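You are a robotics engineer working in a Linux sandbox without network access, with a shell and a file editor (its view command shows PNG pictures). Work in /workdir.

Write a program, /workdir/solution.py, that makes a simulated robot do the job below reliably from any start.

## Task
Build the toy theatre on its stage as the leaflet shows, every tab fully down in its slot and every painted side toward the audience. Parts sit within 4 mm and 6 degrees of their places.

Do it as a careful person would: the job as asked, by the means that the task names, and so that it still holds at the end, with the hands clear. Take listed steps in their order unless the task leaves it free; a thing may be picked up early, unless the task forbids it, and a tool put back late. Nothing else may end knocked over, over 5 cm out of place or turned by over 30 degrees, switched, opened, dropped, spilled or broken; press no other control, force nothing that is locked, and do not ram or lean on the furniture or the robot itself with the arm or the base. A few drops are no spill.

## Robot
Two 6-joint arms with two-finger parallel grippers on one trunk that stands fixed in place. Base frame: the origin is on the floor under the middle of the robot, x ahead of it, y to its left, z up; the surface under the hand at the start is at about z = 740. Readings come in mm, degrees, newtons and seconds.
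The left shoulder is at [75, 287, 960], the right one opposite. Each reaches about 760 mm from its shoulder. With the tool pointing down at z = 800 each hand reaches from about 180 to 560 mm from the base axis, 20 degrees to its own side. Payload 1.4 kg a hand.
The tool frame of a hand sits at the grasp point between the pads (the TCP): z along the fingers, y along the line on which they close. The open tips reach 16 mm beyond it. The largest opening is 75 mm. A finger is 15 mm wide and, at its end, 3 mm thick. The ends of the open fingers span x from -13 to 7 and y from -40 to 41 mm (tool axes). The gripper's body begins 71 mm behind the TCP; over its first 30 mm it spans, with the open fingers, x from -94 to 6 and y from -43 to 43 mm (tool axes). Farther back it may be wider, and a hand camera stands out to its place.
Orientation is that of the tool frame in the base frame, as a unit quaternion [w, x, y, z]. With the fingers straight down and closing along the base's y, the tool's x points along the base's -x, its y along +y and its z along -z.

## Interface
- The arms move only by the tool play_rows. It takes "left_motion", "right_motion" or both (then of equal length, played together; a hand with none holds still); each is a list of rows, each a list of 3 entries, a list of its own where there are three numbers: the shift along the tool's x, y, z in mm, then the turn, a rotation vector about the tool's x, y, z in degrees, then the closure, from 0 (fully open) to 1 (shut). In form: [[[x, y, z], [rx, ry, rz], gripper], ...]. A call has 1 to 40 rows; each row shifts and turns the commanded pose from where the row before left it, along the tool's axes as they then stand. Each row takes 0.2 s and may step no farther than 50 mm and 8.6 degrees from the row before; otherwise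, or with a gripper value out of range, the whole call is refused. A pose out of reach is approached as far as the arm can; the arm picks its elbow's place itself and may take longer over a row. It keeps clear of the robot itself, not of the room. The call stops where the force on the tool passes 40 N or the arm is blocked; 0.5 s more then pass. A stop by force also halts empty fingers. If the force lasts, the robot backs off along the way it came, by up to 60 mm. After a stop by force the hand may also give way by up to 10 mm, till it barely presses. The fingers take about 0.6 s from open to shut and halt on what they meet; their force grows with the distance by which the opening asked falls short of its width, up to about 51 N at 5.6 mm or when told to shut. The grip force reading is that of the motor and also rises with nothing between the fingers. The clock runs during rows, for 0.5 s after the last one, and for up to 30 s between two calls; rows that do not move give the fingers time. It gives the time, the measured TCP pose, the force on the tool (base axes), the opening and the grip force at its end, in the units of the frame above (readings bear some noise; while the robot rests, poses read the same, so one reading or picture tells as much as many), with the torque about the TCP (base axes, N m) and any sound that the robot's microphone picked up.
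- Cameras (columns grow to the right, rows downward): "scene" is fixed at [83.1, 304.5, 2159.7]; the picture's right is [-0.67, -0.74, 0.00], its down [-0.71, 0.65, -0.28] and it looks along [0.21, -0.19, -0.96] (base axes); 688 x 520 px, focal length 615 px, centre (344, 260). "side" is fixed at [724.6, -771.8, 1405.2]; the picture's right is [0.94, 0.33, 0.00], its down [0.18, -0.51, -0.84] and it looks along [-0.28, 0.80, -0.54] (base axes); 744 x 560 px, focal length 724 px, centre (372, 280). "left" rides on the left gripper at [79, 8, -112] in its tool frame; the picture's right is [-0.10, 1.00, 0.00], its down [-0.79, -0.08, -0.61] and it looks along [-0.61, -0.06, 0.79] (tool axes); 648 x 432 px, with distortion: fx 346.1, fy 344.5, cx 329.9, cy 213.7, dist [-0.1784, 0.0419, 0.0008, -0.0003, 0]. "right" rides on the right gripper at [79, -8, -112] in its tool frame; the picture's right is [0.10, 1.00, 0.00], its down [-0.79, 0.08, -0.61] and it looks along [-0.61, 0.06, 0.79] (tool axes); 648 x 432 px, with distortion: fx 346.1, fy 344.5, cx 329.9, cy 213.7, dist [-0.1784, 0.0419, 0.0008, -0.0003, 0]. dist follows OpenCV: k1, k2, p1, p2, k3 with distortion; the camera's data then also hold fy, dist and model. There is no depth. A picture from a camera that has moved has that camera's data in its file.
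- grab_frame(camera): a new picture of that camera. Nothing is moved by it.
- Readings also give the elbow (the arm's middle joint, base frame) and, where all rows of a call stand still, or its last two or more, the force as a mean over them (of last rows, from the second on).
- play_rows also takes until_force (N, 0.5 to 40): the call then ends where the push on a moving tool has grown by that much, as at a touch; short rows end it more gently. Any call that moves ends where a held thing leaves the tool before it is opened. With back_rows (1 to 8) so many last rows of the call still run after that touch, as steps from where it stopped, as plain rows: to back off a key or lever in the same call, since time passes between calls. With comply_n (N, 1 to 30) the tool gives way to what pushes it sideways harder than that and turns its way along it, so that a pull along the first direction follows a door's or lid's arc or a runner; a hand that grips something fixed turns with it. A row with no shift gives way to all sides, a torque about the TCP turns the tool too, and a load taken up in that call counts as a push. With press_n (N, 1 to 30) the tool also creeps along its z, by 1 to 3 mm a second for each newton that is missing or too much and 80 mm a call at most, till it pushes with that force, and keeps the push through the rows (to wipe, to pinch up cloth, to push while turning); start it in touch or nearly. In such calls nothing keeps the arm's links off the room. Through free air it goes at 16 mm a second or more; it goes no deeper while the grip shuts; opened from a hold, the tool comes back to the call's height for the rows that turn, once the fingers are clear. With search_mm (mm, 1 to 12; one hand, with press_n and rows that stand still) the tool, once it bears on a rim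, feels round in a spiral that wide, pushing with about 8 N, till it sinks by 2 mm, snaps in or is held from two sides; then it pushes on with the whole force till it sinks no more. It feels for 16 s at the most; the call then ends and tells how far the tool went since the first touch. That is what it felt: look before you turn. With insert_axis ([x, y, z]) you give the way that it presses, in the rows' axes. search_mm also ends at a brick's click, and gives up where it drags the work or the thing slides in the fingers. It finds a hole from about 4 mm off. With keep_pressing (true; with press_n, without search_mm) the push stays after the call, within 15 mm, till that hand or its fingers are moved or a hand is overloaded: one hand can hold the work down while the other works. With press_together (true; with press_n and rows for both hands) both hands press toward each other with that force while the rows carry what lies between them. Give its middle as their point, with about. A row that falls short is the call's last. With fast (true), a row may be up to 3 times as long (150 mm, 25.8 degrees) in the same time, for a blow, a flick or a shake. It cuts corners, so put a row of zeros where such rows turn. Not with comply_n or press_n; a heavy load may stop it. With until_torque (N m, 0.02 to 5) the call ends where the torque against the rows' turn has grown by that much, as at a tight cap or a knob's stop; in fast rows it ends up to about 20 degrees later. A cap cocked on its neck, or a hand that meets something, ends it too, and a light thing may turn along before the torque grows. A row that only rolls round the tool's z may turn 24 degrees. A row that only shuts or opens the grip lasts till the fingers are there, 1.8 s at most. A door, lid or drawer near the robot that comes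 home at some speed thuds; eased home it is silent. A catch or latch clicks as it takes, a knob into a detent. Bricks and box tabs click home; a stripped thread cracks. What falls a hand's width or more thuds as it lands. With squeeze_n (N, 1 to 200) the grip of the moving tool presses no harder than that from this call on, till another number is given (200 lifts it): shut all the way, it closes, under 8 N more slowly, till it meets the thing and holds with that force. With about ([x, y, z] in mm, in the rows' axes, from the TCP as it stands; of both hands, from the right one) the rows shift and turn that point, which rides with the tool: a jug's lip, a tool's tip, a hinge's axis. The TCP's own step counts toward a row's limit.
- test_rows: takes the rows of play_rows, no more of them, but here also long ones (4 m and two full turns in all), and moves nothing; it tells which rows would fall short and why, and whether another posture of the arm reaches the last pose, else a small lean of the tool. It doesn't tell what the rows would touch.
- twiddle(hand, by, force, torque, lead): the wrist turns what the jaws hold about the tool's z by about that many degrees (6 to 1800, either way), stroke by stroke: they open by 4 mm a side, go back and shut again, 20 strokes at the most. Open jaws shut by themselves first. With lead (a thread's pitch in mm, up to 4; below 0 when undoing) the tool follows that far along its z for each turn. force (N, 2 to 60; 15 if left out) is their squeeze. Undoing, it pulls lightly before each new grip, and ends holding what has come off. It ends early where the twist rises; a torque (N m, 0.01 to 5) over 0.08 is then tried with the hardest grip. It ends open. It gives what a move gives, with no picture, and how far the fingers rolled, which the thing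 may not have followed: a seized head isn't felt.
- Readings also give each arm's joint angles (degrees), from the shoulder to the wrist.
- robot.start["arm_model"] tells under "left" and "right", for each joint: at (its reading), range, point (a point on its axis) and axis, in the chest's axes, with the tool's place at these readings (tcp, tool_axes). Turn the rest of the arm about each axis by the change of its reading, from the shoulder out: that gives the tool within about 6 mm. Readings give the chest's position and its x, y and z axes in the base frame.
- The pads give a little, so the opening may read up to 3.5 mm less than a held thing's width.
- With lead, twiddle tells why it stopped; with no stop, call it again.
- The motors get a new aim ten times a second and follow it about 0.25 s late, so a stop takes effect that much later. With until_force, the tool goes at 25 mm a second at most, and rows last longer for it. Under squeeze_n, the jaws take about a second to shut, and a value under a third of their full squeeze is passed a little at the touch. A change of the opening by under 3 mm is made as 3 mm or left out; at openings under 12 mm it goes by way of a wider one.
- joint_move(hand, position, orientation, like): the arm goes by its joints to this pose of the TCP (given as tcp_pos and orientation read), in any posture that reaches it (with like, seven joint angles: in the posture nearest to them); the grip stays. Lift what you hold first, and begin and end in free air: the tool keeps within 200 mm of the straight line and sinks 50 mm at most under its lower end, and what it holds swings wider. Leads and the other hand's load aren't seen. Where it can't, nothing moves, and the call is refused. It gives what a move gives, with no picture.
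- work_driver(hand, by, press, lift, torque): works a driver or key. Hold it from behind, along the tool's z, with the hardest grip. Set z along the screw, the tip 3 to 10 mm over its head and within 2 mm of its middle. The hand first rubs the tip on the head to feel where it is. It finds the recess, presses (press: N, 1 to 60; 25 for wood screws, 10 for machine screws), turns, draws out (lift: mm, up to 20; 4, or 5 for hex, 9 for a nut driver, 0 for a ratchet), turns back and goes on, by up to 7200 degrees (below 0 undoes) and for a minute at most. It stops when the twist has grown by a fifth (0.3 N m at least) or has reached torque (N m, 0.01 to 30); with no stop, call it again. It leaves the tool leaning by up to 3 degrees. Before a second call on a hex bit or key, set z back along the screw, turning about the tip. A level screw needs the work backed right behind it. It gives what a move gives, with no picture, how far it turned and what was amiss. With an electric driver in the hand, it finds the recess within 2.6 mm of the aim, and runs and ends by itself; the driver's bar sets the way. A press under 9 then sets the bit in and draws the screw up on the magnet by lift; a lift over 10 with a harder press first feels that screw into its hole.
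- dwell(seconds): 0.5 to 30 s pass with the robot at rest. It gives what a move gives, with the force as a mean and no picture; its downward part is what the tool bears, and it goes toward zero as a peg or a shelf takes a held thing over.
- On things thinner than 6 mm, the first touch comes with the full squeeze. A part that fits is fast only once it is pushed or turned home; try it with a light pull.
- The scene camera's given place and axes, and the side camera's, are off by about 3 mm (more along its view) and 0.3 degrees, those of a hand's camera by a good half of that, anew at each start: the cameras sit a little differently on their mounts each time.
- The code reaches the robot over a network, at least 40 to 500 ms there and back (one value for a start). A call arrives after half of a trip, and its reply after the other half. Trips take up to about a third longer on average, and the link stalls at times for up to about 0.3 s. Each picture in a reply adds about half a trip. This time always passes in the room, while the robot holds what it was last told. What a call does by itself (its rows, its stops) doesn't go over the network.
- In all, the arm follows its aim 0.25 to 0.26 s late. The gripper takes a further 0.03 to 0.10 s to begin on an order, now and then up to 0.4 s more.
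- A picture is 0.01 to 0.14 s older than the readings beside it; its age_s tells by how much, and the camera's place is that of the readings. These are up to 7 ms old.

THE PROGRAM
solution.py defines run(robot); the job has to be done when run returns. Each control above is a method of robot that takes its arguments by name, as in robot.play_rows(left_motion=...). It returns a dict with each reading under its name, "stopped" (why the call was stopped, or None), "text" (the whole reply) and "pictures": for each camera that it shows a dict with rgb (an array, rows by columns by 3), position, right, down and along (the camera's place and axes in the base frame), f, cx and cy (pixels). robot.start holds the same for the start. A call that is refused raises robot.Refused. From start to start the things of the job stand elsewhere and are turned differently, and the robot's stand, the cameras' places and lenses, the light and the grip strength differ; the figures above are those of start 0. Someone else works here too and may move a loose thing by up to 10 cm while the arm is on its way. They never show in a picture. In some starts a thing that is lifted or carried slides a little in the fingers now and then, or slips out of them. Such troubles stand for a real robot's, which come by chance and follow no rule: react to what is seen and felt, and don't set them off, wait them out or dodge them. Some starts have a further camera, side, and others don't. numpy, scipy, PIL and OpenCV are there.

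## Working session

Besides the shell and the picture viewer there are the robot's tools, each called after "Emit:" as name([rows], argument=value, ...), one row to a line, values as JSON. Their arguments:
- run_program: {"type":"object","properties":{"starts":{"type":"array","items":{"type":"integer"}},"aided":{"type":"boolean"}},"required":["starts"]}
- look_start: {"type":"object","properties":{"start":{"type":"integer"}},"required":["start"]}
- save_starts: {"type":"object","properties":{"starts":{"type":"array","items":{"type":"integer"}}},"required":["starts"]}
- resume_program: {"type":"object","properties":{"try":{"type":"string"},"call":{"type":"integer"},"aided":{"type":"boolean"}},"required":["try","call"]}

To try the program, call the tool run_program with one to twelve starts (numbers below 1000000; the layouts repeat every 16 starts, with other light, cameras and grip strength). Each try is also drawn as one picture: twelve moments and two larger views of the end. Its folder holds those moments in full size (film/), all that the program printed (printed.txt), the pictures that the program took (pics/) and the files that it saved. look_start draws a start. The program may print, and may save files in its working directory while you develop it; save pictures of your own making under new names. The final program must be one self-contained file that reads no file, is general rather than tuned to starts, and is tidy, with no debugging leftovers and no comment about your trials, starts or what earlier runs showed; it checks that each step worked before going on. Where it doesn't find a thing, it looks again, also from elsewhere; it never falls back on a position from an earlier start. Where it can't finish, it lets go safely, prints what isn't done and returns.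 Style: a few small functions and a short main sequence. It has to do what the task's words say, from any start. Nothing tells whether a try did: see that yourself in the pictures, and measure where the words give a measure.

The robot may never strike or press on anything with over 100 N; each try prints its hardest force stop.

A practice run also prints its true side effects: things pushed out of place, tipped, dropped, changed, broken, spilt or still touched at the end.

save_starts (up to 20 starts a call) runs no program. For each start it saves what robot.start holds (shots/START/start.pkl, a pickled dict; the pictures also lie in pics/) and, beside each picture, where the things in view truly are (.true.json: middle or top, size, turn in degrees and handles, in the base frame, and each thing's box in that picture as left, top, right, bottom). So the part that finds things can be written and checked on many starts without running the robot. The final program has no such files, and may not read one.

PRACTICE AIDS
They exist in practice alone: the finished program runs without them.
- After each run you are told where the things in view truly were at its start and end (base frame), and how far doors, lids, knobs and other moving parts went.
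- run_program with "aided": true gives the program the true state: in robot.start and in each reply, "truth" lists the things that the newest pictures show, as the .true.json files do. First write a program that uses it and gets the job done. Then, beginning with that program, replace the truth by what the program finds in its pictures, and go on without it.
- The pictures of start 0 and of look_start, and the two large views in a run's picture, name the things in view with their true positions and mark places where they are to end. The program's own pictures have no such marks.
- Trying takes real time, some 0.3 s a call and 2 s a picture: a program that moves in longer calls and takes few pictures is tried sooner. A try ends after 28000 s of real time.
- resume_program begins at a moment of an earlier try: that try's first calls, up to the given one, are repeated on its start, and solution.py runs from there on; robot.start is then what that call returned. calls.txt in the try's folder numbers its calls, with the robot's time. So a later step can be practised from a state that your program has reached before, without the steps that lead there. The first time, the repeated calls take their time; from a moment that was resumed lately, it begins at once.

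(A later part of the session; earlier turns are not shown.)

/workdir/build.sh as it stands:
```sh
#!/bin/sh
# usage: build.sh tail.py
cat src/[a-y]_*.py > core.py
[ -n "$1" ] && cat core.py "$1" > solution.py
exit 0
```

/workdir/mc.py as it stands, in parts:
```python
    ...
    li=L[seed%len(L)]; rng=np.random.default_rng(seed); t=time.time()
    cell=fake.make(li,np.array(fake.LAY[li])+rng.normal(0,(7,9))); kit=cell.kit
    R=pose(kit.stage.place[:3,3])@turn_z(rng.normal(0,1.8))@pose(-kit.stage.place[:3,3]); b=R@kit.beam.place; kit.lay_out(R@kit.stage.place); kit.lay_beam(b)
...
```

```bash
cd /workdir; sed -i 's/cell=fake.make(li,np.array(fake.LAY\[li\])+rng.normal(0,(7,9)))/cell=fake.make(li,tuple(np.array(fake.LAY[li])+rng.normal(0,(7,9))))/' mc.py; ./build.sh; export OMP_NUM_THREADS=1; (timeout 560 python3 mc.py 0 16 > mc_a.txt 2>&1 &) ; timeout 560 python3 mc.py 16 16 > mc_b.txt 2>&1; cat mc_a.txt mc_b.txt
```

```text
0 L0 [r 467>420] [l 455>398] [s 486>450] 25s
1 L1  12s
2 L2 [r 463>420] [l 470>398] [s 491>455] backdrop:20 29s
3 L3  12s
4 L4  12s
5 L5  21s
6 L6 [l 434>398] [s 436>400] 28s
7 L7 [r 453>420] [l 457>398] [s 480>444] backdrop:21 27s
8 L8 [r 435>420] [l 459>398] [s 472>432] backdrop:20 left curtain:21 26s
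9 L9 [l 423>398] 19s
10 L10 [r 483>420] [l 497>398] [s 515>432] 23s
11 L11  18s
12 L12 [r 511>420] [l 497>398] [s 529>432] left curtain:23 21s
13 L13  15s
14 L14  14s
15 L15  11s
16 L0 [r 465>420] [l 447>398] [s 481>445] 27s
17 L1  14s
18 L2 [r 468>420] [l 456>398] [s 487>451] 27s
19 L3  14s
20 L4  12s
21 L5 [l 439>398] [s 449>413] 28s
22 L6  15s
23 L7 [r 458>420] [l 459>383] [s 484>448] 29s
24 L8 [r 458>420] [l 479>383] [s 493>432] 26s
25 L9 [l 421>398] 27s
26 L10 [r 495>420] [l 474>398] [s 510>432] 24s
27 L11 [r 431>420] [l 414>398] [s 448>412] 27s
28 L12 [r 494>420] [l 498>398] [s 521>432] left curtain:20 left column:19 19s
29 L13  14s
30 L14  13s
31 L15  11s
```

```bash
cd /workdir; cat src/a_geo.py src/b_world.py
```

```text
"""Builds the toy theatre. Lengths are in mm, angles in degrees, poses are 4 x 4 matrices."""
import contextlib
import itertools

import cv2
import numpy as np
from numpy.linalg import inv, norm
from scipy.optimize import least_squares
from scipy.sparse.csgraph import dijkstra
from scipy.spatial.distance import cdist
from scipy.spatial.transform import Rotation


class Trouble(Exception):
    """A step did not work."""


# ---------------------------------------------------------------- geometry

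def pose(shift=(0, 0, 0), turn=(0, 0, 0)):
    T = np.eye(4)
    T[:3, :3] = cv2.Rodrigues(np.radians(np.array(turn, float)))[0]
    T[:3, 3] = shift
    return T


def twist(T):
    return np.r_[T[:3, 3], Rotation.from_matrix(T[:3, :3]).as_rotvec(degrees=True)]


def apply(T, points):
    return np.asarray(points, float) @ T[:3, :3].T + T[:3, 3]


def unit(v):
    return v / (norm(v, axis=-1, keepdims=True) + 1e-12)


def raised(T, height):
    return pose((0, 0, height)) @ T


def levelled(T, z):
    """The pose at this height, tipped till the axis of it that is nearly vertical is so."""
    tip = np.degrees(np.cross(T[:3, :3] @ np.rint(T[2, :3]), (0, 0, 1)))
    return pose((T[0, 3], T[1, 3], z), tip) @ pose(-T[:3, 3]) @ T


def pose_grid(spans, steps):
    """All poses whose six coordinates lie within +-spans, a step apart."""
    axes = [np.arange(-int(span / step), int(span / step) + 1) * step for span, step in zip(spans, steps)]
    x = np.stack(np.meshgrid(*axes), -1).reshape(-1, 6)
    grid = np.tile(np.eye(4), (len(x), 1, 1))
    grid[:, :3, :3] = Rotation.from_rotvec(x[:, 3:], degrees=True).as_matrix()
    grid[:, :3, 3] = x[:, :3]
    return grid


def turn_x(a):
    return pose(turn=(a, 0, 0))


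def turn_y(a):
    return pose(turn=(0, a, 0))


def turn_z(a):
    return pose(turn=(0, 0, a))


# ---------------------------------------------------------------- the kit
# Frames of the kit: x away from the audience, y to its left, z up. A board's origin is the middle of
# its top; a part's origin is the middle of the line where its tab begins.

STAGE_TOP, RACK_TOP, MAT_TOP, TABLE_TOP = 771.0, 766.0, 749.0, 740.0
TAB, PEG, CARD, MOUTH = 12.0, 9.0, 3.0, 2.5
COLUMN_TOP, BEAM, SWAG = 126.0, (22.0, 264.0, 24.0), 24
FIELD = 170
ATTITUDES = [turn_y(roll) @ turn_z(facing) for roll in (0, 90, 180, 270) for facing in (0, 180)]   # of a lying beam


def mirrored(outline):
    return [(-y, z) for y, z in outline[::-1]]


def symmetric(half):
    return half + mirrored([point for point in half if point[0]])


HOUSE = [(28, 0), (28, 103), (30, 103), (21, 113), (-12, 113), (-12.5, 118), (-10, 125), (-22, 125), (-20, 118),
         (-21, 113), (-30, 103), (-28, 103), (-28, 0)]
CURTAIN = [(17.5, 0), (17.5, 124), (-27.1, 124), (-24.8, 111), (-20.8, 97), (-14.8, 82), (-6.8, 66), (1.7, 48),
           (-17.5, 0)]
# name: outline (y, z) above the tab, tab length, rack, place in the rack, place on the stage, points to pinch
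CARDS = {
    "bridge": (symmetric([(50, 0), (50, 35.5), (10, 53.5), (10, 65), (0, 70.3)]), 60, 1, (0, 50), (58, 0),
               [(0, 50), (25, 32), (-25, 32), (38, 22), (-38, 22)]),
    "wave": (symmetric([(57, 0)] + [(y, 18 + 4 * abs(np.sin(y * np.pi / 16))) for y in (57, *range(52, -1, -4))]), 70, 1,
             (-110, 42), (2, 0), [(y, 16) for y in (8, -8, 24, -24, 40, -40)]),
    "gondola": ([(36, 0), (36, 10.5), (42, 15), (46, 23), (50, 38), (46, 28), (40, 22), (30, 19.3), (13.5, 18.3),
                 (13.5, 34), (-10, 34), (-10, 18.3), (-28, 20), (-36, 24), (-41, 31), (-43.5, 42), (-51, 42), (-51, 29),
                 (-47, 22), (-42, 14), (-36, 10.3), (-36, 0)], 50, 1, (-55, -52), (30, 0), [(2, 23), (2, 28)]),
    "harlequin": (symmetric([(14.3, 0), (14.3, 4), (8.4, 4), (8.4, 23), (14.7, 34.5), (8.6, 43), (8.5, 45.5), (5.3, 47),
                             (5.7, 54), (10.5, 54.3), (11.7, 61.5), (0, 59.7)]), 18, -1, (-55, -28), (-26, 54),
                  [(0, 44), (0, 36)]),
    "lady": (symmetric([(14.3, 0), (13.6, 12), (12, 19), (9, 25), (14.6, 33.7), (8.4, 43), (8.3, 45), (5.3, 47),
                        (5.8, 52.5), (7, 57), (5, 61.5), (0, 63)]), 18, -1, (-55, -84), (-26, 18), [(0, 44), (0, 36)]),
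    "clown": (symmetric([(14.3, 0), (14.3, 4), (9, 4), (9, 23), (10.3, 24), (10.5, 27.5), (14.7, 34.5), (9.3, 42),
                         (9, 45.5), (5.5, 47.5), (6.3, 54), (0, 69)]), 18, -1, (-55, 84), (-26, -18),
              [(0, 44), (0, 36)]),
    "doctor": (symmetric([(14.3, 0), (14.3, 4), (13, 4), (8.6, 45), (5.5, 47), (5.8, 54), (11.7, 54), (11.7, 57.5),
                          (6.3, 57.5), (6.3, 63.7)]), 18, -1, (-55, 28), (-26, -54), [(0, 44), (0, 36)]),
    "orange house": (HOUSE, 36, 1, (55, -70), (58, 84), [(0, 100), (14, 96), (-14, 96), (14, 75), (-14, 75)]),
    "pink house": (mirrored(HOUSE), 36, 1, (55, 20), (58, -84), [(0, 100), (14, 96), (-14, 96), (14, 75), (-14, 75)]),
    "backdrop": (symmetric([(108, 0), (108, 138)]), 120, 1, (110, 0), (86, 0),
                 [(y, 126) for y in range(-90, 91, 15)] + [(92, 90), (-92, 90)]),
    "left curtain": (CURTAIN, 24, -1, (110, 75), (-54, 96.6), [(-4, 108), (2, 90)]),
    "right curtain": (mirrored(CURTAIN), 24, -1, (110, -15), (-54, -96.6), [(4, 108), (-2, 90)]),
    "crest": (symmetric([(25, 0), (25, 5), (29, 9), (35.2, 16), (35.2, 38), (27, 35.5), (17, 34), (15, 45), (11, 44),
                         (5, 36), (3, 44), (0, 48)]), 36, -1, (-110, 0), (0, 0), [(0, 27), (18, 23), (-18, 23)]),
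}
# name: place in the right rack, place on the stage
COLUMNS = {"left column": ((55, -45), (-82, 116)), "right column": ((55, -92), (-82, -116))}


def prism(base, lift, smooth):
    """Faces (corners, group) of a polygon drawn out along its normal; smooth sides form one group."""
    base = np.array(base, float)
    top = base + lift
    sides = [(np.array([base[i - 1], base[i], top[i], top[i - 1]]), 2 if smooth else 2 + i) for i in range(len(base))]
    return [(base[::-1], 0), (top, 1)] + sides


def rectangle(x, y, length, width, z=0.0):
    return np.array([(x + i * length / 2, y + j * width / 2, z) for i, j in ((1, -1), (1, 1), (-1, 1), (-1, -1))])


def board(length, width, height):
    return prism(rectangle(0, 0, length, width, -height), (0, 0, height), False)


class Body:
    """A rigid thing, placed in the base frame or on its parent (a board or an arm)."""
    SLOT = 9

    def __init__(self, name, faces, place, spacing=4):
        self.name, self.place, self.parent, self.first, self.pivot, self.spacing = name, place, None, place, pose(), spacing
        self.faces, self.samples, self.slots, self.field = [], np.zeros((0, 10)), [], None
        self.add(faces)
        corners = np.vstack([face[0] for face in faces])
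        self.low, self.high = corners.min(0), corners.max(0)
        self.middle, self.seat, self.unseen = pose((self.low + self.high) / 2), None, False

    def add(self, faces, spacing=None):
        """Keeps the faces, and samples of their edges: point, direction, inward direction, group."""
        for corners, group in faces:
            following = np.roll(corners, -1, 0)
            normal = unit(np.cross(corners, following).sum(0))
            self.faces.append((corners, normal, group))
            for a, b in zip(corners, following):
                count, along = int(norm(b - a) / (spacing or self.spacing) + 0.2), unit(b - a)
                rows = [np.r_[a + (b - a) * (i + 0.5) / count, along, np.cross(normal, along), group] for i in range(count)]
                self.samples = np.vstack([self.samples] + rows)

    def cut(self, x, y, thickness, length):
        self.add([(rectangle(x, y, thickness + MOUTH, length + MOUTH, self.high[2] + 0.05), self.SLOT)])
        self.slots.append((pose((x, y, self.high[2])), thickness, length))

    @property
    def pose(self):
        return self.place if self.parent is None else self.parent.pose @ self.place

    @property
    def base(self):
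        """The board under the thing, or else the thing itself."""
        return self.parent.base if isinstance(self.parent, Body) else self

    def put(self, parent, place, pivot=np.eye(4)):
        """The pivot is the frame, in the thing's own, about which it may shift and turn in its new place."""
        self.parent, self.place, self.pivot = parent, place, pivot

    def distance(self, spheres):
        """How far the nearest of these spheres (x, y, z, radius in the base frame) is from the thing."""
        local = apply(inv(self.pose), spheres[:, :3])
        gap = np.abs(local - self.middle[:3, 3]) - (self.high - self.low) / 2
        distance = norm(np.maximum(gap, 0), axis=1) + np.minimum(gap.max(1), 0)
        if self.field is not None:
            y, z = np.clip(np.rint(local[:, 1:] + FIELD), 0, 2 * FIELD - 1).astype(int).T
            distance = np.maximum(distance, np.hypot(np.maximum(gap[:, 0], 0), self.field[z, y]))
        return (distance - spheres[:, 3]).min()


def dots(thing, T):
    """Some points on a thing's edges when it has this pose, as spheres."""
    points = apply(T, thing.samples[::len(thing.samples) // 80 + 1, :3])
    return np.c_[points, np.zeros(len(points))]


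def make_card(name, outline, tab, pinches):
    bare = symmetric([(-tab / 2, 0), (-tab / 2, 2.5 - TAB), (2.5 - tab / 2, -TAB)])
    outline = outline + bare
    card = Body(name, prism([(-CARD / 2, y, z) for y, z in outline], (CARD, 0, 0), True), pose(), 2 if tab < 20 else 3)
    card.add([(np.array([(-CARD / 2 - 0.05, y, z) for y, z in bare[::-1]]), 3)], 1.5)
    outside = cv2.fillPoly(np.ones((2 * FIELD, 2 * FIELD), np.uint8), [np.rint(np.array(outline) + FIELD).astype(np.int32)], 0)
    card.field = cv2.distanceTransform(outside, cv2.DIST_L2, 5)
    card.thickness, card.tab, card.depth = CARD, (CARD, tab), TAB
    card.holds = [pose((0, y, z)) for y, z in pinches]
    return card


def make_column(name):
    ring = np.array([(np.cos(a), np.sin(a), 0) for a in np.arange(16) * np.pi / 8])
    faces = []
    for radius, z, height in ((4, -TAB + 2, TAB - 2), (10.7, 0, 5), (9.1, 5, 115), (10.7, 120, 6), (3.5, COLUMN_TOP, PEG)):
        faces += [(corners, 2) for corners, _ in prism(ring * radius + (0, 0, z), (0, 0, height), True)]
    column = Body(name, faces, pose())
    column.thickness, column.tab, column.depth = 21, (8, 8), TAB
    column.holds = [pose((0, 0, 105), (0, 0, facing)) for facing in range(0, 180, 30)]
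    return column


def make_beam():
    """The beam has its origin in the middle of its underside, and its pattern on the face toward -x."""
    width, length, height = BEAM
    faces = [(corners, 2) for corners, _ in prism(rectangle(0, 0, width, length), (0, 0, height), True)]
    beam = Body("beam", faces, pose())
    beam.add(faces[2::2], 2)
    beam.add([(apply(turn_y(-90), rectangle(height / 2, 0, height - 4.2, length - 4.2, width / 2 + 0.05)), Body.SLOT)])
    beam.cut(0, 0, CARD, CARDS["crest"][1])
    for y in (116, -116):
        beam.cut(0, y, 6.6, 6.6)
    beam.thickness, beam.tab, beam.depth = height, (width, 232), PEG
    beam.holds = [beam.middle @ turn_y(side) @ pose((0, y, 5)) for side in (0, 90, 180, 270) for y in (0, 30, -30)]
    return beam


STAND = [Body("shelf", board(235, 830, 40), pose((55, 0, 897))), Body("mast", board(90, 90, 700), pose((-30, 0, 1600)))]


class Kit:
    """Where all the things of the job are believed to be."""

    def __init__(self):
        self.stage = Body("stage", board(200, 270, 18.6), pose())
        self.stage.add([(rectangle(44.9, 0, 110.2, 270, 0.02), 8)])
        bordered = (self.stage.samples[:, 0] < -99.9) & (self.stage.samples[:, 9] != 1)
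        self.stage.samples = self.stage.samples[~bordered]
        self.racks = {1: Body("left rack", board(256, 224, 16.6), pose()), -1: Body("right rack", board(256, 224, 16.6), pose())}
        self.boards, self.beam = [self.stage, *self.racks.values()], make_beam()
        self.parts = {"beam": self.beam}
        for name, (outline, tab, side, stock, goal, pinches) in CARDS.items():
            self.stock(make_card(name, outline, tab, pinches), self.racks[side], stock, goal)
        for name, (stock, goal) in COLUMNS.items():
            self.stock(make_column(name), self.racks[-1], stock, goal)
        self.things = self.boards + list(self.parts.values())
        self.lay_out(pose((450, 0, STAGE_TOP)))

    def stock(self, part, rack, stock, goal):
        self.parts[part.name] = part
        part.put(rack, pose((*stock, 0)))
        rack.cut(*stock, *part.tab)
        if part.name != "crest":
            self.stage.cut(*goal, *part.tab)
        holder = self.beam if part.name == "crest" else self.stage
        part.goal = holder, holder.slots[0 if holder is self.beam else -1][0]

    def goal(self, part):
        """The holder and the place on it where a part belongs; the beam's follows the columns' pegs."""
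        if part is not self.beam:
            return part.goal
        left, right = [apply(self.parts[name].place, (0, 0, COLUMN_TOP / 2)) for name in COLUMNS]
        turn = np.degrees(np.arctan2(right[0] - left[0], left[1] - right[1]))
        return self.stage, pose((*(left + right)[:2] / 2, COLUMN_TOP), (0, 0, turn))

    def lying(self, middle):
        """The beam's pose when laid along the y axis of this level pose, on the face that is now undermost."""
        tops = [thing.place[2, 3] for thing in self.boards + [self.mat]
                if thing.distance(np.r_[middle[:2, 3], thing.place[2, 3], 0][None]) < (18 if thing is self.mat else 1)]
        attitude = max(ATTITUDES, key=lambda A: (A * self.beam.pose)[:3, :3].sum())
        return levelled(middle, max(tops + [TABLE_TOP]) + BEAM[2] / 2) @ attitude @ inv(self.beam.middle)

    def lay_beam(self, T):
        self.beam.put(None, T, inv(T) @ pose((T @ self.beam.middle)[:3, 3]))
        self.beam.first = T

    def lay_out(self, stage_pose):
        """Places the stage, and the racks and the beam where they usually lie beside it."""
        self.stage.place, self.beam.place = stage_pose, stage_pose @ pose((-150, 0, MAT_TOP - STAGE_TOP))
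        for side, rack in self.racks.items():
            rack.place = stage_pose @ pose((-25, 282 * side, RACK_TOP - STAGE_TOP))
        for thing in self.boards + [self.beam]:
            thing.first = thing.place
        self.mat = Body("mat", board(300, 780, 9), stage_pose @ pose((-29, 0, MAT_TOP - STAGE_TOP)), 400)
        table = Body("table", board(1000, 1600, 40), stage_pose @ pose((270, 0, TABLE_TOP - STAGE_TOP)), 400)
        leaflet = Body("leaflet", board(40, 900, 280), stage_pose @ pose((170, 0, -40), (0, 25, 0)) @ pose((0, 0, 320)))
        self.room = [self.mat, table, leaflet, *STAND]
```

```bash
cd /workdir; cat src/h_plan.py src/i_work.py
```

```text
# ---------------------------------------------------------------- choosing grips and viewpoints

PINCH = pose((-1, 0, 5))   # the middle of the pads, in the tool's frame


def outlook(cell, arm, T):
    """How many edge samples of the nearest board the hand's own camera has in its picture."""
    thing = min(cell.kit.boards, key=lambda thing: norm(thing.pose[:3, 3] - T[:3, 3]))
    x, y, z = apply(inv(T @ arm.eye) @ thing.pose, thing.samples[thing.samples[:, 2] > -0.1, :3]).T
    return ((np.abs(x) < z) & (y > -0.62 * z) & (y < 0.2 * z)).sum()


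def exits(part, G):
    """Tool poses in the part's frame, nearest first, to which the open hand can slide off it from this grip."""
    fingers, found = hand_spheres(0), []
    for angle in (0, 30, -30, 60, -60):
        way = apply(turn_y(angle), (0, 0, -1))
        away = (G @ pose(way * distance) for distance in range(20, 151, 10))
        found += itertools.islice((E for E in away if part.distance(moved(part.pose @ E, fingers)) > 13), 1)
    return sorted(found, key=lambda E: norm((E - G)[:3, 3]) - 0.5 * (part.pose @ E)[2, 3])


class Stance:
    """How well (cost) a hand fits at a part in some place, how wide it may open there, and where it comes and goes."""

    def __init__(self, cell, arm, part, place, G):
        def room(q):
            spheres = arm_spheres(q, arm.side, self.opening)
            return min(cell.gap(spheres, part), between(spheres, part.parent.spheres()) - 8 if offered else np.inf)

        self.arm, self.grip, self.cost, T = arm, G, np.inf, place @ G
        offered = isinstance(part.parent, Arm) and np.allclose(place, part.pose)
        postures = [arm.solve(T, 8), arm.solve(raised(T, 15), 5), arm.solve(raised(T, 36), 1)]
        if any(q is None or fold_room(q, arm.side) < 10 for q in postures):
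            return
        for extra in (26, 18, 12, 7):
            self.opening = part.thickness + extra
            gap = min(map(room, postures))
            if gap > 1.5 + extra / 10:
                break
        else:
            return
        for self.exit in exits(part, G):
            way = [arm.solve(place @ E, 3) for E in (self.exit, (self.exit + G) / 2)]
            if all(q is not None and room(q) > min(gap, 5) for q in way):
                slack, seen = joints(raised(T, 20), arm.side)[1], outlook(cell, arm, raised(T, 20))
                self.cost = 40 / extra + 8 / min(gap, 8) + 100 / slack + 300 / (seen + 20) + norm((self.exit - G)[:3, 3]) / 50
                return


def grips(part, holds):
    """Tool poses in the part's frame that take it by its faces at these holds, each with a cost."""
    found = []
    for hold, facing, tilt in itertools.product(holds, (90, -90), range(-80, 81, 10)):
        G = hold @ turn_x(tilt) @ turn_z(facing) @ DOWN @ inv(PINCH)
        if part.distance(moved(part.pose @ G, HAND_BODY)) > 8:
            found.append((G, (tilt / 35) ** 2 + abs(hold[1, 3]) / 25))
    return sorted(found, key=lambda grip: grip[1])


def lean(part):
    """How a hand leans, in the part's frame, to get past the robot's shelf; the closing fingers then tip the part."""
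    pinch = pose((part.pose @ part.middle)[:3, 3] + (0, 0, 5))
    angle = 0 if part.parent else np.clip(0.65 * (232 - pinch[0, 3]), 0, 25)
    return inv(part.pose) @ raised(pinch, angle / 3.3) @ turn_y(angle) @ inv(pinch) @ part.pose


def best_grip(cell, part, start, end, holds=None, arms=None):
    """The least cost at which one hand takes a part from one pose to another, and its stances at both."""
    least, best, tip = np.inf, None, lean(part) if np.allclose(start, part.pose) else pose()
    arms = arms or [arm for arm in cell.arms.values() if arm is not part.parent]
    for (G, cost), arm in itertools.product(grips(part, holds or part.holds), arms):
        if cost < least - 9 and all(arm.solve(T @ G, 8) is not None for T in (start @ tip, end)):
            stances = Stance(cell, arm, part, start, tip @ G), Stance(cell, arm, part, end, G)
            cost += sum(stance.cost for stance in stances) - arm.side * (end @ G)[1, 0]
            if cost < least:
                least, best = cost, stances
    return least, best


def free_slots(kit, part):
    for holder in kit.boards:
        for slot, thickness, length in holder.slots:
            taken = any(thing.parent is holder and norm(thing.place[:2, 3] - slot[:2, 3]) < 10 for thing in kit.things)
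            if thickness == part.tab[0] and length >= part.tab[1] and not taken:
                yield holder, slot


def fits(cell, part, place):
    """Whether the hand that holds a part, just as it holds it, has room to set it down at this pose."""
    stance = Stance(cell, part.parent, part, place, inv(part.place))
    if stance.cost < np.inf:
        part.parent.stance = stance
    return stance.cost < np.inf


def next_move(cell, part):
    """Cost, seat and stances for taking a part to its goal, or to a free slot from which another grip can go on."""
    seat = cell.kit.goal(part)
    goal = seat[0].pose @ seat[1]
    cost, stances = best_grip(cell, part, part.pose, goal)
    best = cost, seat, stances
    for holder, slot in free_slots(cell.kit, part) if cost > 21 else ():
        cost, stances = best_grip(cell, part, part.pose, holder.pose @ slot)
        if cost < best[0] - 9:
            cost += best_grip(cell, part, holder.pose @ slot, goal)[0] + 8 * (holder is not cell.kit.stage)
            best = min(best, (cost, (holder, slot), stances), key=lambda move: move[0])
    return best


def viewpoints(cell, arm, target, distances, azimuths, elevations, rolls):
    """Free tool poses from which an arm's camera looks at a point; azimuths go from the front to the arm's side."""
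    for distance, azimuth, elevation in itertools.product(distances, azimuths, elevations):
        turn = turn_z(cell.random.normal(-azimuth * arm.side, 4)) @ turn_y(cell.random.normal(elevation, 2))
        way = apply(turn, (-distance, 0, 0))
        for roll in rolls:
            T = eye_pose(target + way, target, roll * arm.side) @ inv(arm.eye)
            q = arm.solve(T, 10)
            if q is not None and cell.clearance(arm, q, arm.opening) > 25 and cell.apart(arm, cell.bulk(arm, q, arm.opening)) > 70:
                yield T
                break


def take_post(cell, arm, posts, worth):
    """Takes a hand to the one of these poses whose view is worth most, unless its present view will do; tells the worth."""
    def rating(q):
        view.pose = links(q, arm.side)[-1] @ arm.eye
        view.spheres = np.vstack([arm_spheres(q, arm.side, arm.opening), cell.arms[-arm.side].spheres()])
        return worth(view)

    view = View(cell.robot.start["pictures"][arm.name], pose(), cell.kit.things + STAND, None)
    if rating(arm.q) < 0.8:
        ranked = sorted(posts, key=lambda T: np.abs(arm.need(T) - arm.q).sum() / 3000 - rating(arm.need(T)))
        path = next(filter(None, (cell.route(arm, T, arm.opening) for T in ranked[:6])), None)
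        if path:
            cell.go(arm, path)
    return rating(arm.q)


def post_watcher(cell, watcher, part, base):
    """Takes the idle hand to where its camera sees the held part and the board under it."""
    def worth(view):
        own, ground = view.edges(part), view.edges(base)
        upright, low = np.abs(own[:, 5]) > 0.5, own[:, 2] < part.low[2] + 45
        way = apply(inv(part.pose), view.pose[:3, 3])
        seen = min((upright & low).sum() * part.spacing / 48, (~upright).sum() * part.spacing / 60, ground[:, 10].sum() / 120, 1)
        return seen * min(1, 270 / norm(way)) * min(1, 1.4 * abs(unit(way)[0]))

    target = apply(part.pose, (0, 0, 5 + part.high[2] / 4))
    take_post(cell, watcher, viewpoints(cell, watcher, target, (210, 270, 340, 420), (-40, -15, 10, 30, 50, 65, 85),
                                        (15, 30, 45), (0, 35, -35)), worth)
# ---------------------------------------------------------------- taking and setting parts

IN_HAND, IN_SLOT, ON_PEGS = (1.5, 0.4, 1.5, 0.3, 1.5, 0.4), (1, 1, 1.5, 1, 1, 1), (0.7, 0.7, 1.5, 0.7, 0.02, 0.4)
HAND_SEARCHES = [pose_grid((9, 0, 9, 0, 10, 0), (1, 1, 1, 1, 1, 1)), pose_grid((21, 0, 21, 0, 30, 0), (1.5, 1, 1.5, 1, 1, 1))]
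SLOT_SEARCHES = [pose_grid((1, 1, 0, 0, 4, 0), (0.5, 1, 1, 1, 0.25, 1)), raised(pose_grid((0, 3, 6, 20, 3, 0), (1, 1, 1, 1, 0.5, 1)), 6)]
PEG_SEARCHES = [raised(pose_grid((2, 2, 6, 3, 0, 0), (1, 1, 1, 0.5, 1, 1)), 5)]
NUDGES = [(0, 0), (0, 0), (1.2, 0), (-1.2, 0), (0, 1.2), (0, -1.2), (2.2, 0), (-2.2, 0)]


def approach(cell, part, stance):
    """Puts the open fingers on both sides of a part, after a look from just off it."""
    arm = stance.arm
    for _ in range(3):
        believed = part.pose
        cell.travel(arm, believed @ stance.exit, stance.opening)
        cell.locate(cell.view(arm), part.base)
        if norm(((part.pose - believed) @ stance.grip)[:3, 3]) < 9:
            arm.glide(raised(part.pose @ stance.grip, 12))
            return arm.settle(part.pose @ stance.grip)
    raise Trouble("the hand does not come to lie over it")


def leave(stance):
    """Opens the fingers and slides them off a part."""
    stance.arm.relax()
    stance.arm.grip(stance.opening)
    stance.arm.glide(stance.arm.pose @ inv(stance.grip) @ stance.exit, 6)


def grasp(cell, part, stances):
    arm, pinch = stances[0].arm, stances[1].grip @ PINCH
    approach(cell, part, stances[0])
    arm.grip(0)
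    if not gripped(arm, part):
        leave(stances[0])
        raise Trouble("the fingers have missed it")
    x, _, z, _, turn, _ = twist(inv(arm.pose @ PINCH) @ part.pose @ pinch)
    part.put(arm, PINCH @ pose((x, 0, z), (0, turn, 0)) @ inv(pinch), pinch)
    arm.stance = stances[1]


def pick(cell, part, stances):
    """Takes a part up, or over from the other hand."""
    arm, giver = stances[0].arm, part.parent
    grasp(cell, part, stances)
    if isinstance(giver, Arm):
        leave(giver.stance)
        cell.withdraw(giver)
    else:
        arm.glide(raised(arm.pose, TAB + 12), 4)
    check_hold(arm, part)


def gripped(arm, part):
    return 0.4 * part.thickness < arm.opening < part.thickness + 2


def check_hold(arm, part):
    if not gripped(arm, part):
        raise Trouble("it has left the fingers")


def measure(views, part):
    """Finds how a part sits in its slot, or the beam on its pegs."""
    find(views, part, *((ON_PEGS, PEG_SEARCHES) if part.name == "beam" else (IN_SLOT, SLOT_SEARCHES)), 12)
    part.unseen = False


def looks(cell, part):
    """Measures a standing part with each hand's camera in turn, from a new post, and gives the views."""
    for arm in cell.arms.values():
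        with contextlib.suppress(Trouble):
            cell.withdraw(arm)
            post_watcher(cell, arm, part, part.base)
            view = cell.view(arm)
            if cell.anchor(view, part.base):
                measure([view], part)
                yield view


def look_again(cell, part):
    if not any(looks(cell, part)):
        raise Trouble(f"the {part.name} is not seen in its slot")


def both_views(cell, arm, holder):
    """A picture from each hand; the first places the holder's board, and the board places the second."""
    own, other = cell.view(arm), cell.view(cell.arms[-arm.side])
    views = [view for view, place in ((own, cell.locate), (other, cell.anchor)) if place(view, holder.base)]
    if holder.parent:
        measure(views, holder)
    return views


def watch(cell, arm, part, holder):
    """Measures a held part, which can only have slid in the plane of the pads, and the holder under it."""
    check_hold(arm, part)
    views = both_views(cell, arm, holder)
    x, _, z, _, turn, _ = twist(inv(PINCH) @ part.place @ part.pivot)
    part.place = PINCH @ pose((x, 0, z), (0, turn, 0)) @ inv(part.pivot)
    find(views, part, IN_HAND, HAND_SEARCHES, 12, 0.9)
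    slide = twist(inv(part.pivot) @ arm.stance.grip @ part.place @ part.pivot)
    if max(norm(slide[:3]) / 2, abs(slide[4])) > 7 and not fits(cell, part, holder.pose @ part.seat[1]):
        raise Trouble("it has slid too far in the fingers")


def tab_error(part, seat):
    """How far the ends of the part's tab lie beside where they belong, and how high the part is above its seat."""
    ends = np.array([(0, part.tab[1] / 2, -TAB), (0, -part.tab[1] / 2, -TAB)])
    off = apply(inv(seat) @ part.pose, ends) - ends
    return np.abs(off[:, :2]).max(), off[:, 2].max()


def insert(cell, arm, part, holder, slot):
    """Lines a held part up over its slot and lowers it; where it stays on the rim, tries again a little aside."""
    def seat():
        return holder.pose @ slot @ pose((*nudge, 0))

    def tool(height):
        return raised(seat(), part.depth + height) @ inv(part.place)

    nudge = 0, 0
    cell.travel(arm, tool(22))
    post_watcher(cell, cell.arms[-arm.side], part, holder.base)
    arm.settle(tool(12))
    watch(cell, arm, part, holder)
    for nudge in NUDGES:
        for allowed in (0.8, 0.9, 1.0, 1.2):
            for _ in range(5):
                arm.settle(tool(4))
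                if tab_error(part, seat())[0] < allowed - 0.1:
                    break
            watch(cell, arm, part, holder)
            miss, height = tab_error(part, seat())
            if miss < allowed:
                break
        arm.sink(height - part.depth + 8)
        for radius in (1.5, 2.5):
            if tab_error(part, seat())[1] > part.depth - 5.5:
                arm.rub(radius)
        if tab_error(part, seat())[1] < part.depth - 2.5:
            arm.sink(part.depth - 3)
        height = tab_error(part, seat())[1]
        if height < 3.2:
            return
        arm.glide(raised(arm.pose, part.depth + 10 - height), 4)
    raise Trouble("it does not go into its place")


def release(cell, arm, part, holder, slot):
    """Lets go of a part and measures how it sits; a bad finding is left to a second look."""
    part.put(holder, slot)
    part.unseen = True
    leave(arm.stance)
    with contextlib.suppress(Trouble):
        measure(both_views(cell, arm, holder), part)
    if not sits(part, holder, slot):
        part.place, part.unseen = slot, True


def sits(part, holder, slot):
    off = np.abs(twist(inv(slot) @ part.place))
    return part.parent is holder and not part.unseen and off[:3].max() < 3 and off[3:].max() < 4.5


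def seated(kit, part):
    return sits(part, *kit.goal(part))


def first_fit(cell, part, seats):
    return next((seat for seat in seats if fits(cell, part, seat[0].pose @ seat[1])), part.seat)


def cocked(part):
    """Whether a card's tab is in the right slot, though not fully down."""
    return part.tab[0] == CARD and part.parent is part.goal[0] and norm((part.place - part.goal[1])[:3, 3]) < 7


def press_home(cell, part):
    """Turns a cocked card upright and presses it down."""
    holder, slot = part.seat = part.goal
    stances = best_grip(cell, part, part.pose, holder.pose @ slot)[1]
    if stances is None:
        raise Trouble("no grip reaches it")
    grasp(cell, part, stances)
    arm = part.parent
    post_watcher(cell, cell.arms[-arm.side], part, holder.base)
    arm.glide(levelled(part.pose, part.pose[2, 3]) @ inv(part.place), 2)
    arm.glide(raised(arm.pose, -tab_error(part, holder.pose @ slot)[1] - 4), 2)


def carry(cell, part):
    """Brings a part into its goal, or into a free slot on the way there."""
    if isinstance(part.parent, Arm) and part.seat:
        part.seat = first_fit(cell, part, [cell.kit.goal(part), *free_slots(cell.kit, part)])
    else:
        cost, part.seat, stances = next_move(cell, part)
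        if cost == np.inf:
            raise Trouble("no grip reaches both its place and its goal")
        pick(cell, part, stances)
    insert(cell, part.parent, part, *part.seat)


def set_part(cell, part):
    """Works on a part till it is seen to sit in its goal."""
    for _ in range(5):
        if part.unseen:
            look_again(cell, part)
        if seated(cell.kit, part):
            return
        if cocked(part):
            press_home(cell, part)
        else:
            carry(cell, part)
        release(cell, part.parent, part, *part.seat)
    raise Trouble("it does not sit fully down")
```

```bash
cd /workdir; cat src/j_move.py src/k_main.py
```

```text
# ---------------------------------------------------------------- the beam

def lay_down(cell, arm, part, spot):
    cell.travel(arm, raised(spot, 25) @ inv(part.place))
    arm.settle(raised(spot, 6) @ inv(part.place))
    arm.sink(12)
    check_hold(arm, part)
    cell.kit.lay_beam(spot)
    leave(arm.stance)


def resting_places(cell, beam):
    """Free places for the beam across the middle of a rack."""
    spots = [cell.kit.lying(rack.place @ pose((0, 12 * side, 0), (0, 0, turn)))
             for side, rack in cell.kit.racks.items() for turn in (0, 180)]
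    return [spot for spot in spots if cell.gap(dots(beam, raised(spot, 20)), beam) > 10]


def park_beam(cell, beam):
    """Lays the beam on a rack, rather not with its pattern turned away."""
    least, best = np.inf, None
    for spot in resting_places(cell, beam):
        cost, stances = best_grip(cell, beam, beam.pose, spot)
        if cost - 10 * spot[0, 0] < least:
            least, best = cost - 10 * spot[0, 0], (stances, spot)
    if best is None:
        raise Trouble("the beam cannot be laid on a rack")
    pick(cell, beam, best[0])
    lay_down(cell, beam.parent, beam, best[1])


@contextlib.contextmanager
def imagined(things):
    """Lets these things be moved in thought only."""
    before = [(each, dict(vars(each))) for each in things]
    try:
        yield
    finally:
        for each, values in before:
            vars(each).update(values)


def taking_over(cell, part, T, stance):
    """What it would cost the other hand to take a part to its goal from the hand that holds it at this pose."""
    arm, (holder, slot) = stance.arm, cell.kit.goal(part)
    with imagined([arm, part]):
        arm.pose, arm.q, arm.opening = T @ stance.grip, arm.need(T @ stance.grip), part.thickness
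        part.put(arm, inv(stance.grip))
        return best_grip(cell, part, part.pose, holder.pose @ slot)[0]


def offer_beam(cell, beam):
    """Takes up the beam that isn't upright, off its middle, and holds it out with its top toward the other hand."""
    least, best = np.inf, None
    for side, tilt, turn, x, y in itertools.product((1, -1), (45, 80), (90, -90), (340, 400), (75, -75)):
        meeting = pose((x, 0, 1030)) @ turn_x(-side * tilt) @ turn_z(turn) @ pose(turn=twist(beam.pose)[3:]) @ inv(beam.middle)
        if meeting[2, 2] > -0.3 and side * meeting[1, 2] < -0.5:
            holds = [hold @ pose((0, y, 0)) for hold in beam.holds[::3]]
            cost, stances = best_grip(cell, beam, beam.pose, meeting, holds, [cell.arms[side]])
            cost += taking_over(cell, beam, meeting, stances[1]) if stances else 0
            if cost < least:
                least, best = cost, (stances, meeting)
    if best is None:
        raise Trouble("the beam cannot be passed from hand to hand")
    pick(cell, beam, best[0])
    cell.travel(beam.parent, best[1] @ inv(beam.place))


def faces_away(cell, beam):
    """Whether the beam on the columns is seen from the front, and shows no swags there."""
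    seen = False
    for view in looks(cell, beam):
        if swags(view, beam.pose) > 0.4:
            return False
        seen = True
    return seen


def set_beam(cell, beam):
    if beam.parent is None:
        overview(cell)
        inspect_beam(cell)
        beam.seat = None
        if beam.place[2, 2] < 0.5:
            offer_beam(cell, beam)
        elif next_move(cell, beam)[0] == np.inf:
            park_beam(cell, beam)
    set_part(cell, beam)
    if faces_away(cell, beam):
        beam.place = beam.place @ turn_z(180)
        raise Trouble("its pattern faces away")


# ---------------------------------------------------------------- bringing far boards within reach

NEAR = {"stage": 432, "left rack": 398, "right rack": 420}   # x of a board's middle at which all its slots are in reach
EASY, FARTHEST = 26, 120   # the cost of a move that needs no pull; the longest pull that leaves a board on the mat
LEEWAY = 36   # the stage may stay this much nearer; pushing it back shakes what stands on it


def reach_cost(cell, needed, places):
    """What the hardest of these parts would cost in its turn, were some boards a little farther than these x."""
    worst = 0
    with imagined(cell.kit.things):
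        for thing, x in places.items():
            thing.place = pose((min(x - thing.place[0, 3], 0) + 6, 0, 0)) @ thing.place
        for part in map(cell.kit.parts.get, CARDS):
            worst = max(worst, next_move(cell, part)[0] if part in needed else 0)
            part.put(*part.goal)
    return max(worst, EASY)


def wanted_x(cell, thing, needed):
    """The x to which a board has to come for the needed parts to be in easy reach."""
    stage, now, near = cell.kit.stage, thing.place[0, 3], NEAR[thing.name]
    if reach_cost(cell, needed, {thing: now}) == EASY:
        return now
    start = cell.pulled.get(thing, thing.place)[0, 3]
    options = [start - LEEWAY] * (thing is stage) + [near, near - 15, near - 30]
    return min((min(max(x, start - FARTHEST), now) for x in options),
               key=lambda x: reach_cost(cell, needed, {stage: NEAR["stage"], thing: x}))


def pull_near(cell, handle, *needed):
    """Where needed parts are out of reach, pulls a board nearer, with a finger behind a part that stands in it."""
    thing, beam = handle.parent, cell.kit.beam
    holds = [pose((0, aside - handle.place[1, 3], 16)) for aside in (0, 12, -12)]
    free_hands(cell)
    x = wanted_x(cell, thing, needed)
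    for _ in range(4):
        distance = thing.place[0, 3] - x
        if distance < 8:
            return
        cell.pulled.setdefault(thing, thing.place)
        pulled, points = pose((-distance, 0, 0)), dots(beam, beam.place)
        swept = min(thing.distance(points + (ahead, 0, 0, 0)) for ahead in np.linspace(0, distance, 12))
        if swept < 6 and points[:, 2].min() < MAT_TOP + 8:
            park_beam(cell, beam)
        options = (best_grip(cell, handle, handle.pose, pulled @ handle.pose, each)[1] for each in (holds[:1], holds[1:]))
        stances = next(filter(None, options), None)
        if stances is None:
            break
        approach(cell, handle, stances[0])
        stances[0].arm.shove(handle.pose @ stances[0].grip, -distance - (stances[0].opening - CARD) / 2)
        thing.place = pulled @ thing.place
        leave(stances[1])
        overview(cell)
    raise Trouble(f"the {thing.name} does not come within reach")


def push_back(cell, thing):
    """Pushes a pulled board back toward where it stood, with shut fingertips on its front, beside its middle to steer it."""
    def tool():
        aside = 4 * twist(inv(cell.pulled[thing]) @ thing.place)[5]
        front = thing.place @ pose((thing.low[0] - 12, np.clip(aside, -40, 40), -7))
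        return front @ turn_y(-pitch) @ turn_z(roll) @ DOWN @ pose((1, 0, -16))

    def has_room(T):
        q = arm.solve(T, 8)
        return q is not None and cell.gap(arm_spheres(q, arm.side, 0), None) > 4

    arm, short = cell.arms[1 if thing.place[1, 3] > 0 else -1], (LEEWAY - 8) * (thing is cell.kit.stage)
    for _ in range(5):
        distance = min(cell.pulled[thing][0, 3] - thing.place[0, 3] - short, 50)
        if distance < 13:
            return
        for pitch, roll in itertools.product((20, 10, 30, 0, 40), (90, -90)):
            if has_room(tool()) and has_room(raised(tool(), 30)) and arm.solve(pose((distance + 12, 0, 0)) @ tool()) is not None:
                break
        else:
            break
        cell.travel(arm, raised(tool(), 30), 0)
        cell.locate(cell.view(arm), thing)
        arm.settle(tool())
        arm.shove(tool(), distance + 9)
        thing.place = pose((distance, 0, 0)) @ thing.place
        arm.glide(pose((-10, 0, 30)) @ arm.pose)
        cell.locate(cell.view(arm), thing)
    raise Trouble(f"the {thing.name} is not back in its place")


# ---------------------------------------------------------------- looking the work over

def front_view(cell, arm):
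    """A picture of the whole stage, from in front and from the arm's own side."""
    def worth(view):
        return np.mean([min(1, len(view.edges(part)) / 60) for part in standing(cell.kit)]) * 0.8

    cell.withdraw(arm)
    target = apply(cell.kit.stage.pose, (0, 0, 45))
    take_post(cell, arm, viewpoints(cell, arm, target, (250, 300, 360), (0, 20, 40), (35, 50), (0, 35, -35)), worth)
    view = cell.view(arm)
    return view if cell.anchor(view, cell.kit.stage) else None


def standing(kit):
    return [part for part in kit.parts.values() if part.parent is kit.stage]


def jolted(views, part):
    """Whether the views show a part riding high or cocked in its slot."""
    before = part.place
    with contextlib.suppress(Trouble):
        measure(views, part)
    _, _, height, tilt, _, _ = twist(inv(part.goal[1]) @ part.place)
    part.place = before
    return height > 6 or abs(tilt) > 4.5


def review(cell):
    """Sets again whatever has been jolted out of its seat on the stage, while it can still be reached."""
    views = [view for view in (front_view(cell, arm) for arm in cell.arms.values()) if view]
    for part in standing(cell.kit):
        part.unseen = jolted(views, part)
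        attempt(cell, set_part, part)


def straighten(cell, part):
    """Stands a tall card that leans in its slot upright, between fingers that stop short of gripping it."""
    aside = 0
    for _ in range(4):
        look_again(cell, part)
        lean = (inv(part.goal[1]) @ part.place @ part.middle)[0, 3]
        if abs(lean) < 2.4:
            return
        part.put(*part.goal)
        stances = best_grip(cell, part, part.pose, part.pose)[1]
        if stances:
            approach(cell, part, stances[0])
            for _ in range(2):
                stances[0].arm.settle(part.pose @ pose((aside, 0, 0)) @ stances[0].grip)
            stances[0].arm.grip(part.thickness + 1.5)
            leave(stances[0])
        aside -= 1.5 * np.sign(lean)


# ---------------------------------------------------------------- the job

STEPS = [(pull_near, "crest", "left curtain", "right curtain"), (pull_near, "wave", "backdrop"), (set_part, "bridge"),
         (set_part, "gondola"), (set_part, "wave"), (pull_near, "wave", "backdrop"), (set_part, "harlequin"),
         (set_part, "lady"), (set_part, "clown"), (set_part, "doctor"), (set_part, "pink house"),
         (set_part, "orange house"), (set_part, "backdrop"), (set_part, "left curtain"), (set_part, "right curtain"),
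         (set_part, "left column"), (set_part, "right column"), (review,), (set_beam, "beam"), (set_part, "crest")]


def put_away(cell, arm, part):
    """Sets a held part into a free slot, or the beam on a rack."""
    if part is cell.kit.beam:
        for spot in resting_places(cell, part):
            if fits(cell, part, spot):
                return lay_down(cell, arm, part, spot)
    else:
        part.seat = first_fit(cell, part, free_slots(cell.kit, part))
        insert(cell, arm, part, *part.seat)
        release(cell, arm, part, *part.seat)


def free_hands(cell):
    """Puts away what the hands hold; failing that, lets go of it just over whatever is below."""
    for arm in cell.arms.values():
        if cell.held(arm):
            with contextlib.suppress(Trouble):
                put_away(cell, arm, cell.held(arm))
        part = cell.held(arm)
        if part:
            way = (arm.solve(raised(arm.pose, -depth)) for depth in range(0, 300, 4))
            arm.follow(list(itertools.takewhile(lambda q: q is not None and cell.clearance(arm, q, arm.opening) > 2, way)))
            part.put(None, part.pose)
            arm.grip(part.thickness + 12)


def note_loss(kit, part):
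    """A part that has left the fingers is sought in the nearest slot, the beam also wherever it may lie."""
    def distance(seat):
        return norm((seat[0].pose @ seat[1] - part.pose)[:3, 3])

    seat = min([kit.goal(part), *free_slots(kit, part)], key=distance)
    if part is kit.beam and distance(seat) > 30:
        kit.lay_beam(kit.lying(kit.stage.place @ pose((-150, 0, 0))))
    else:
        part.put(*seat)
        part.unseen = True


def recover(cell):
    """Feels what the hands still hold, takes the free ones away and finds the kit again."""
    for arm in cell.arms.values():
        part = cell.held(arm)
        if part:
            arm.grip(0)
            if not gripped(arm, part):
                note_loss(cell.kit, part)
    with contextlib.suppress(Trouble):
        overview(cell)


def attempt(cell, step, *things):
    """Does a step, in four tries at the most; tells whether it worked."""
    for again in range(4):
        try:
            if again:
                recover(cell)
            step(cell, *things)
            return True
        except (Trouble, cell.robot.Refused) as trouble:
            print(f"{step.__name__} {things[0].name if things else ''}: {trouble}")
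    return False


def build(cell):
    for step, *names in STEPS:
        if not attempt(cell, step, *map(cell.kit.parts.get, names)) and step not in (pull_near, review):
            return False
    return True


def run(robot):
    cell = Cell(robot)
    built = attempt(cell, survey) and build(cell)
    attempt(cell, free_hands)
    for thing in sorted(cell.pulled, key=cell.kit.boards.index):
        attempt(cell, push_back, thing)
    if built:
        attempt(cell, straighten, cell.kit.parts["backdrop"])
    attempt(cell, overview)
    undone = [name for name, part in cell.kit.parts.items() if not seated(cell.kit, part)]
    print("Not in place: " + ", ".join(undone) if undone else "The theatre is built.")
```

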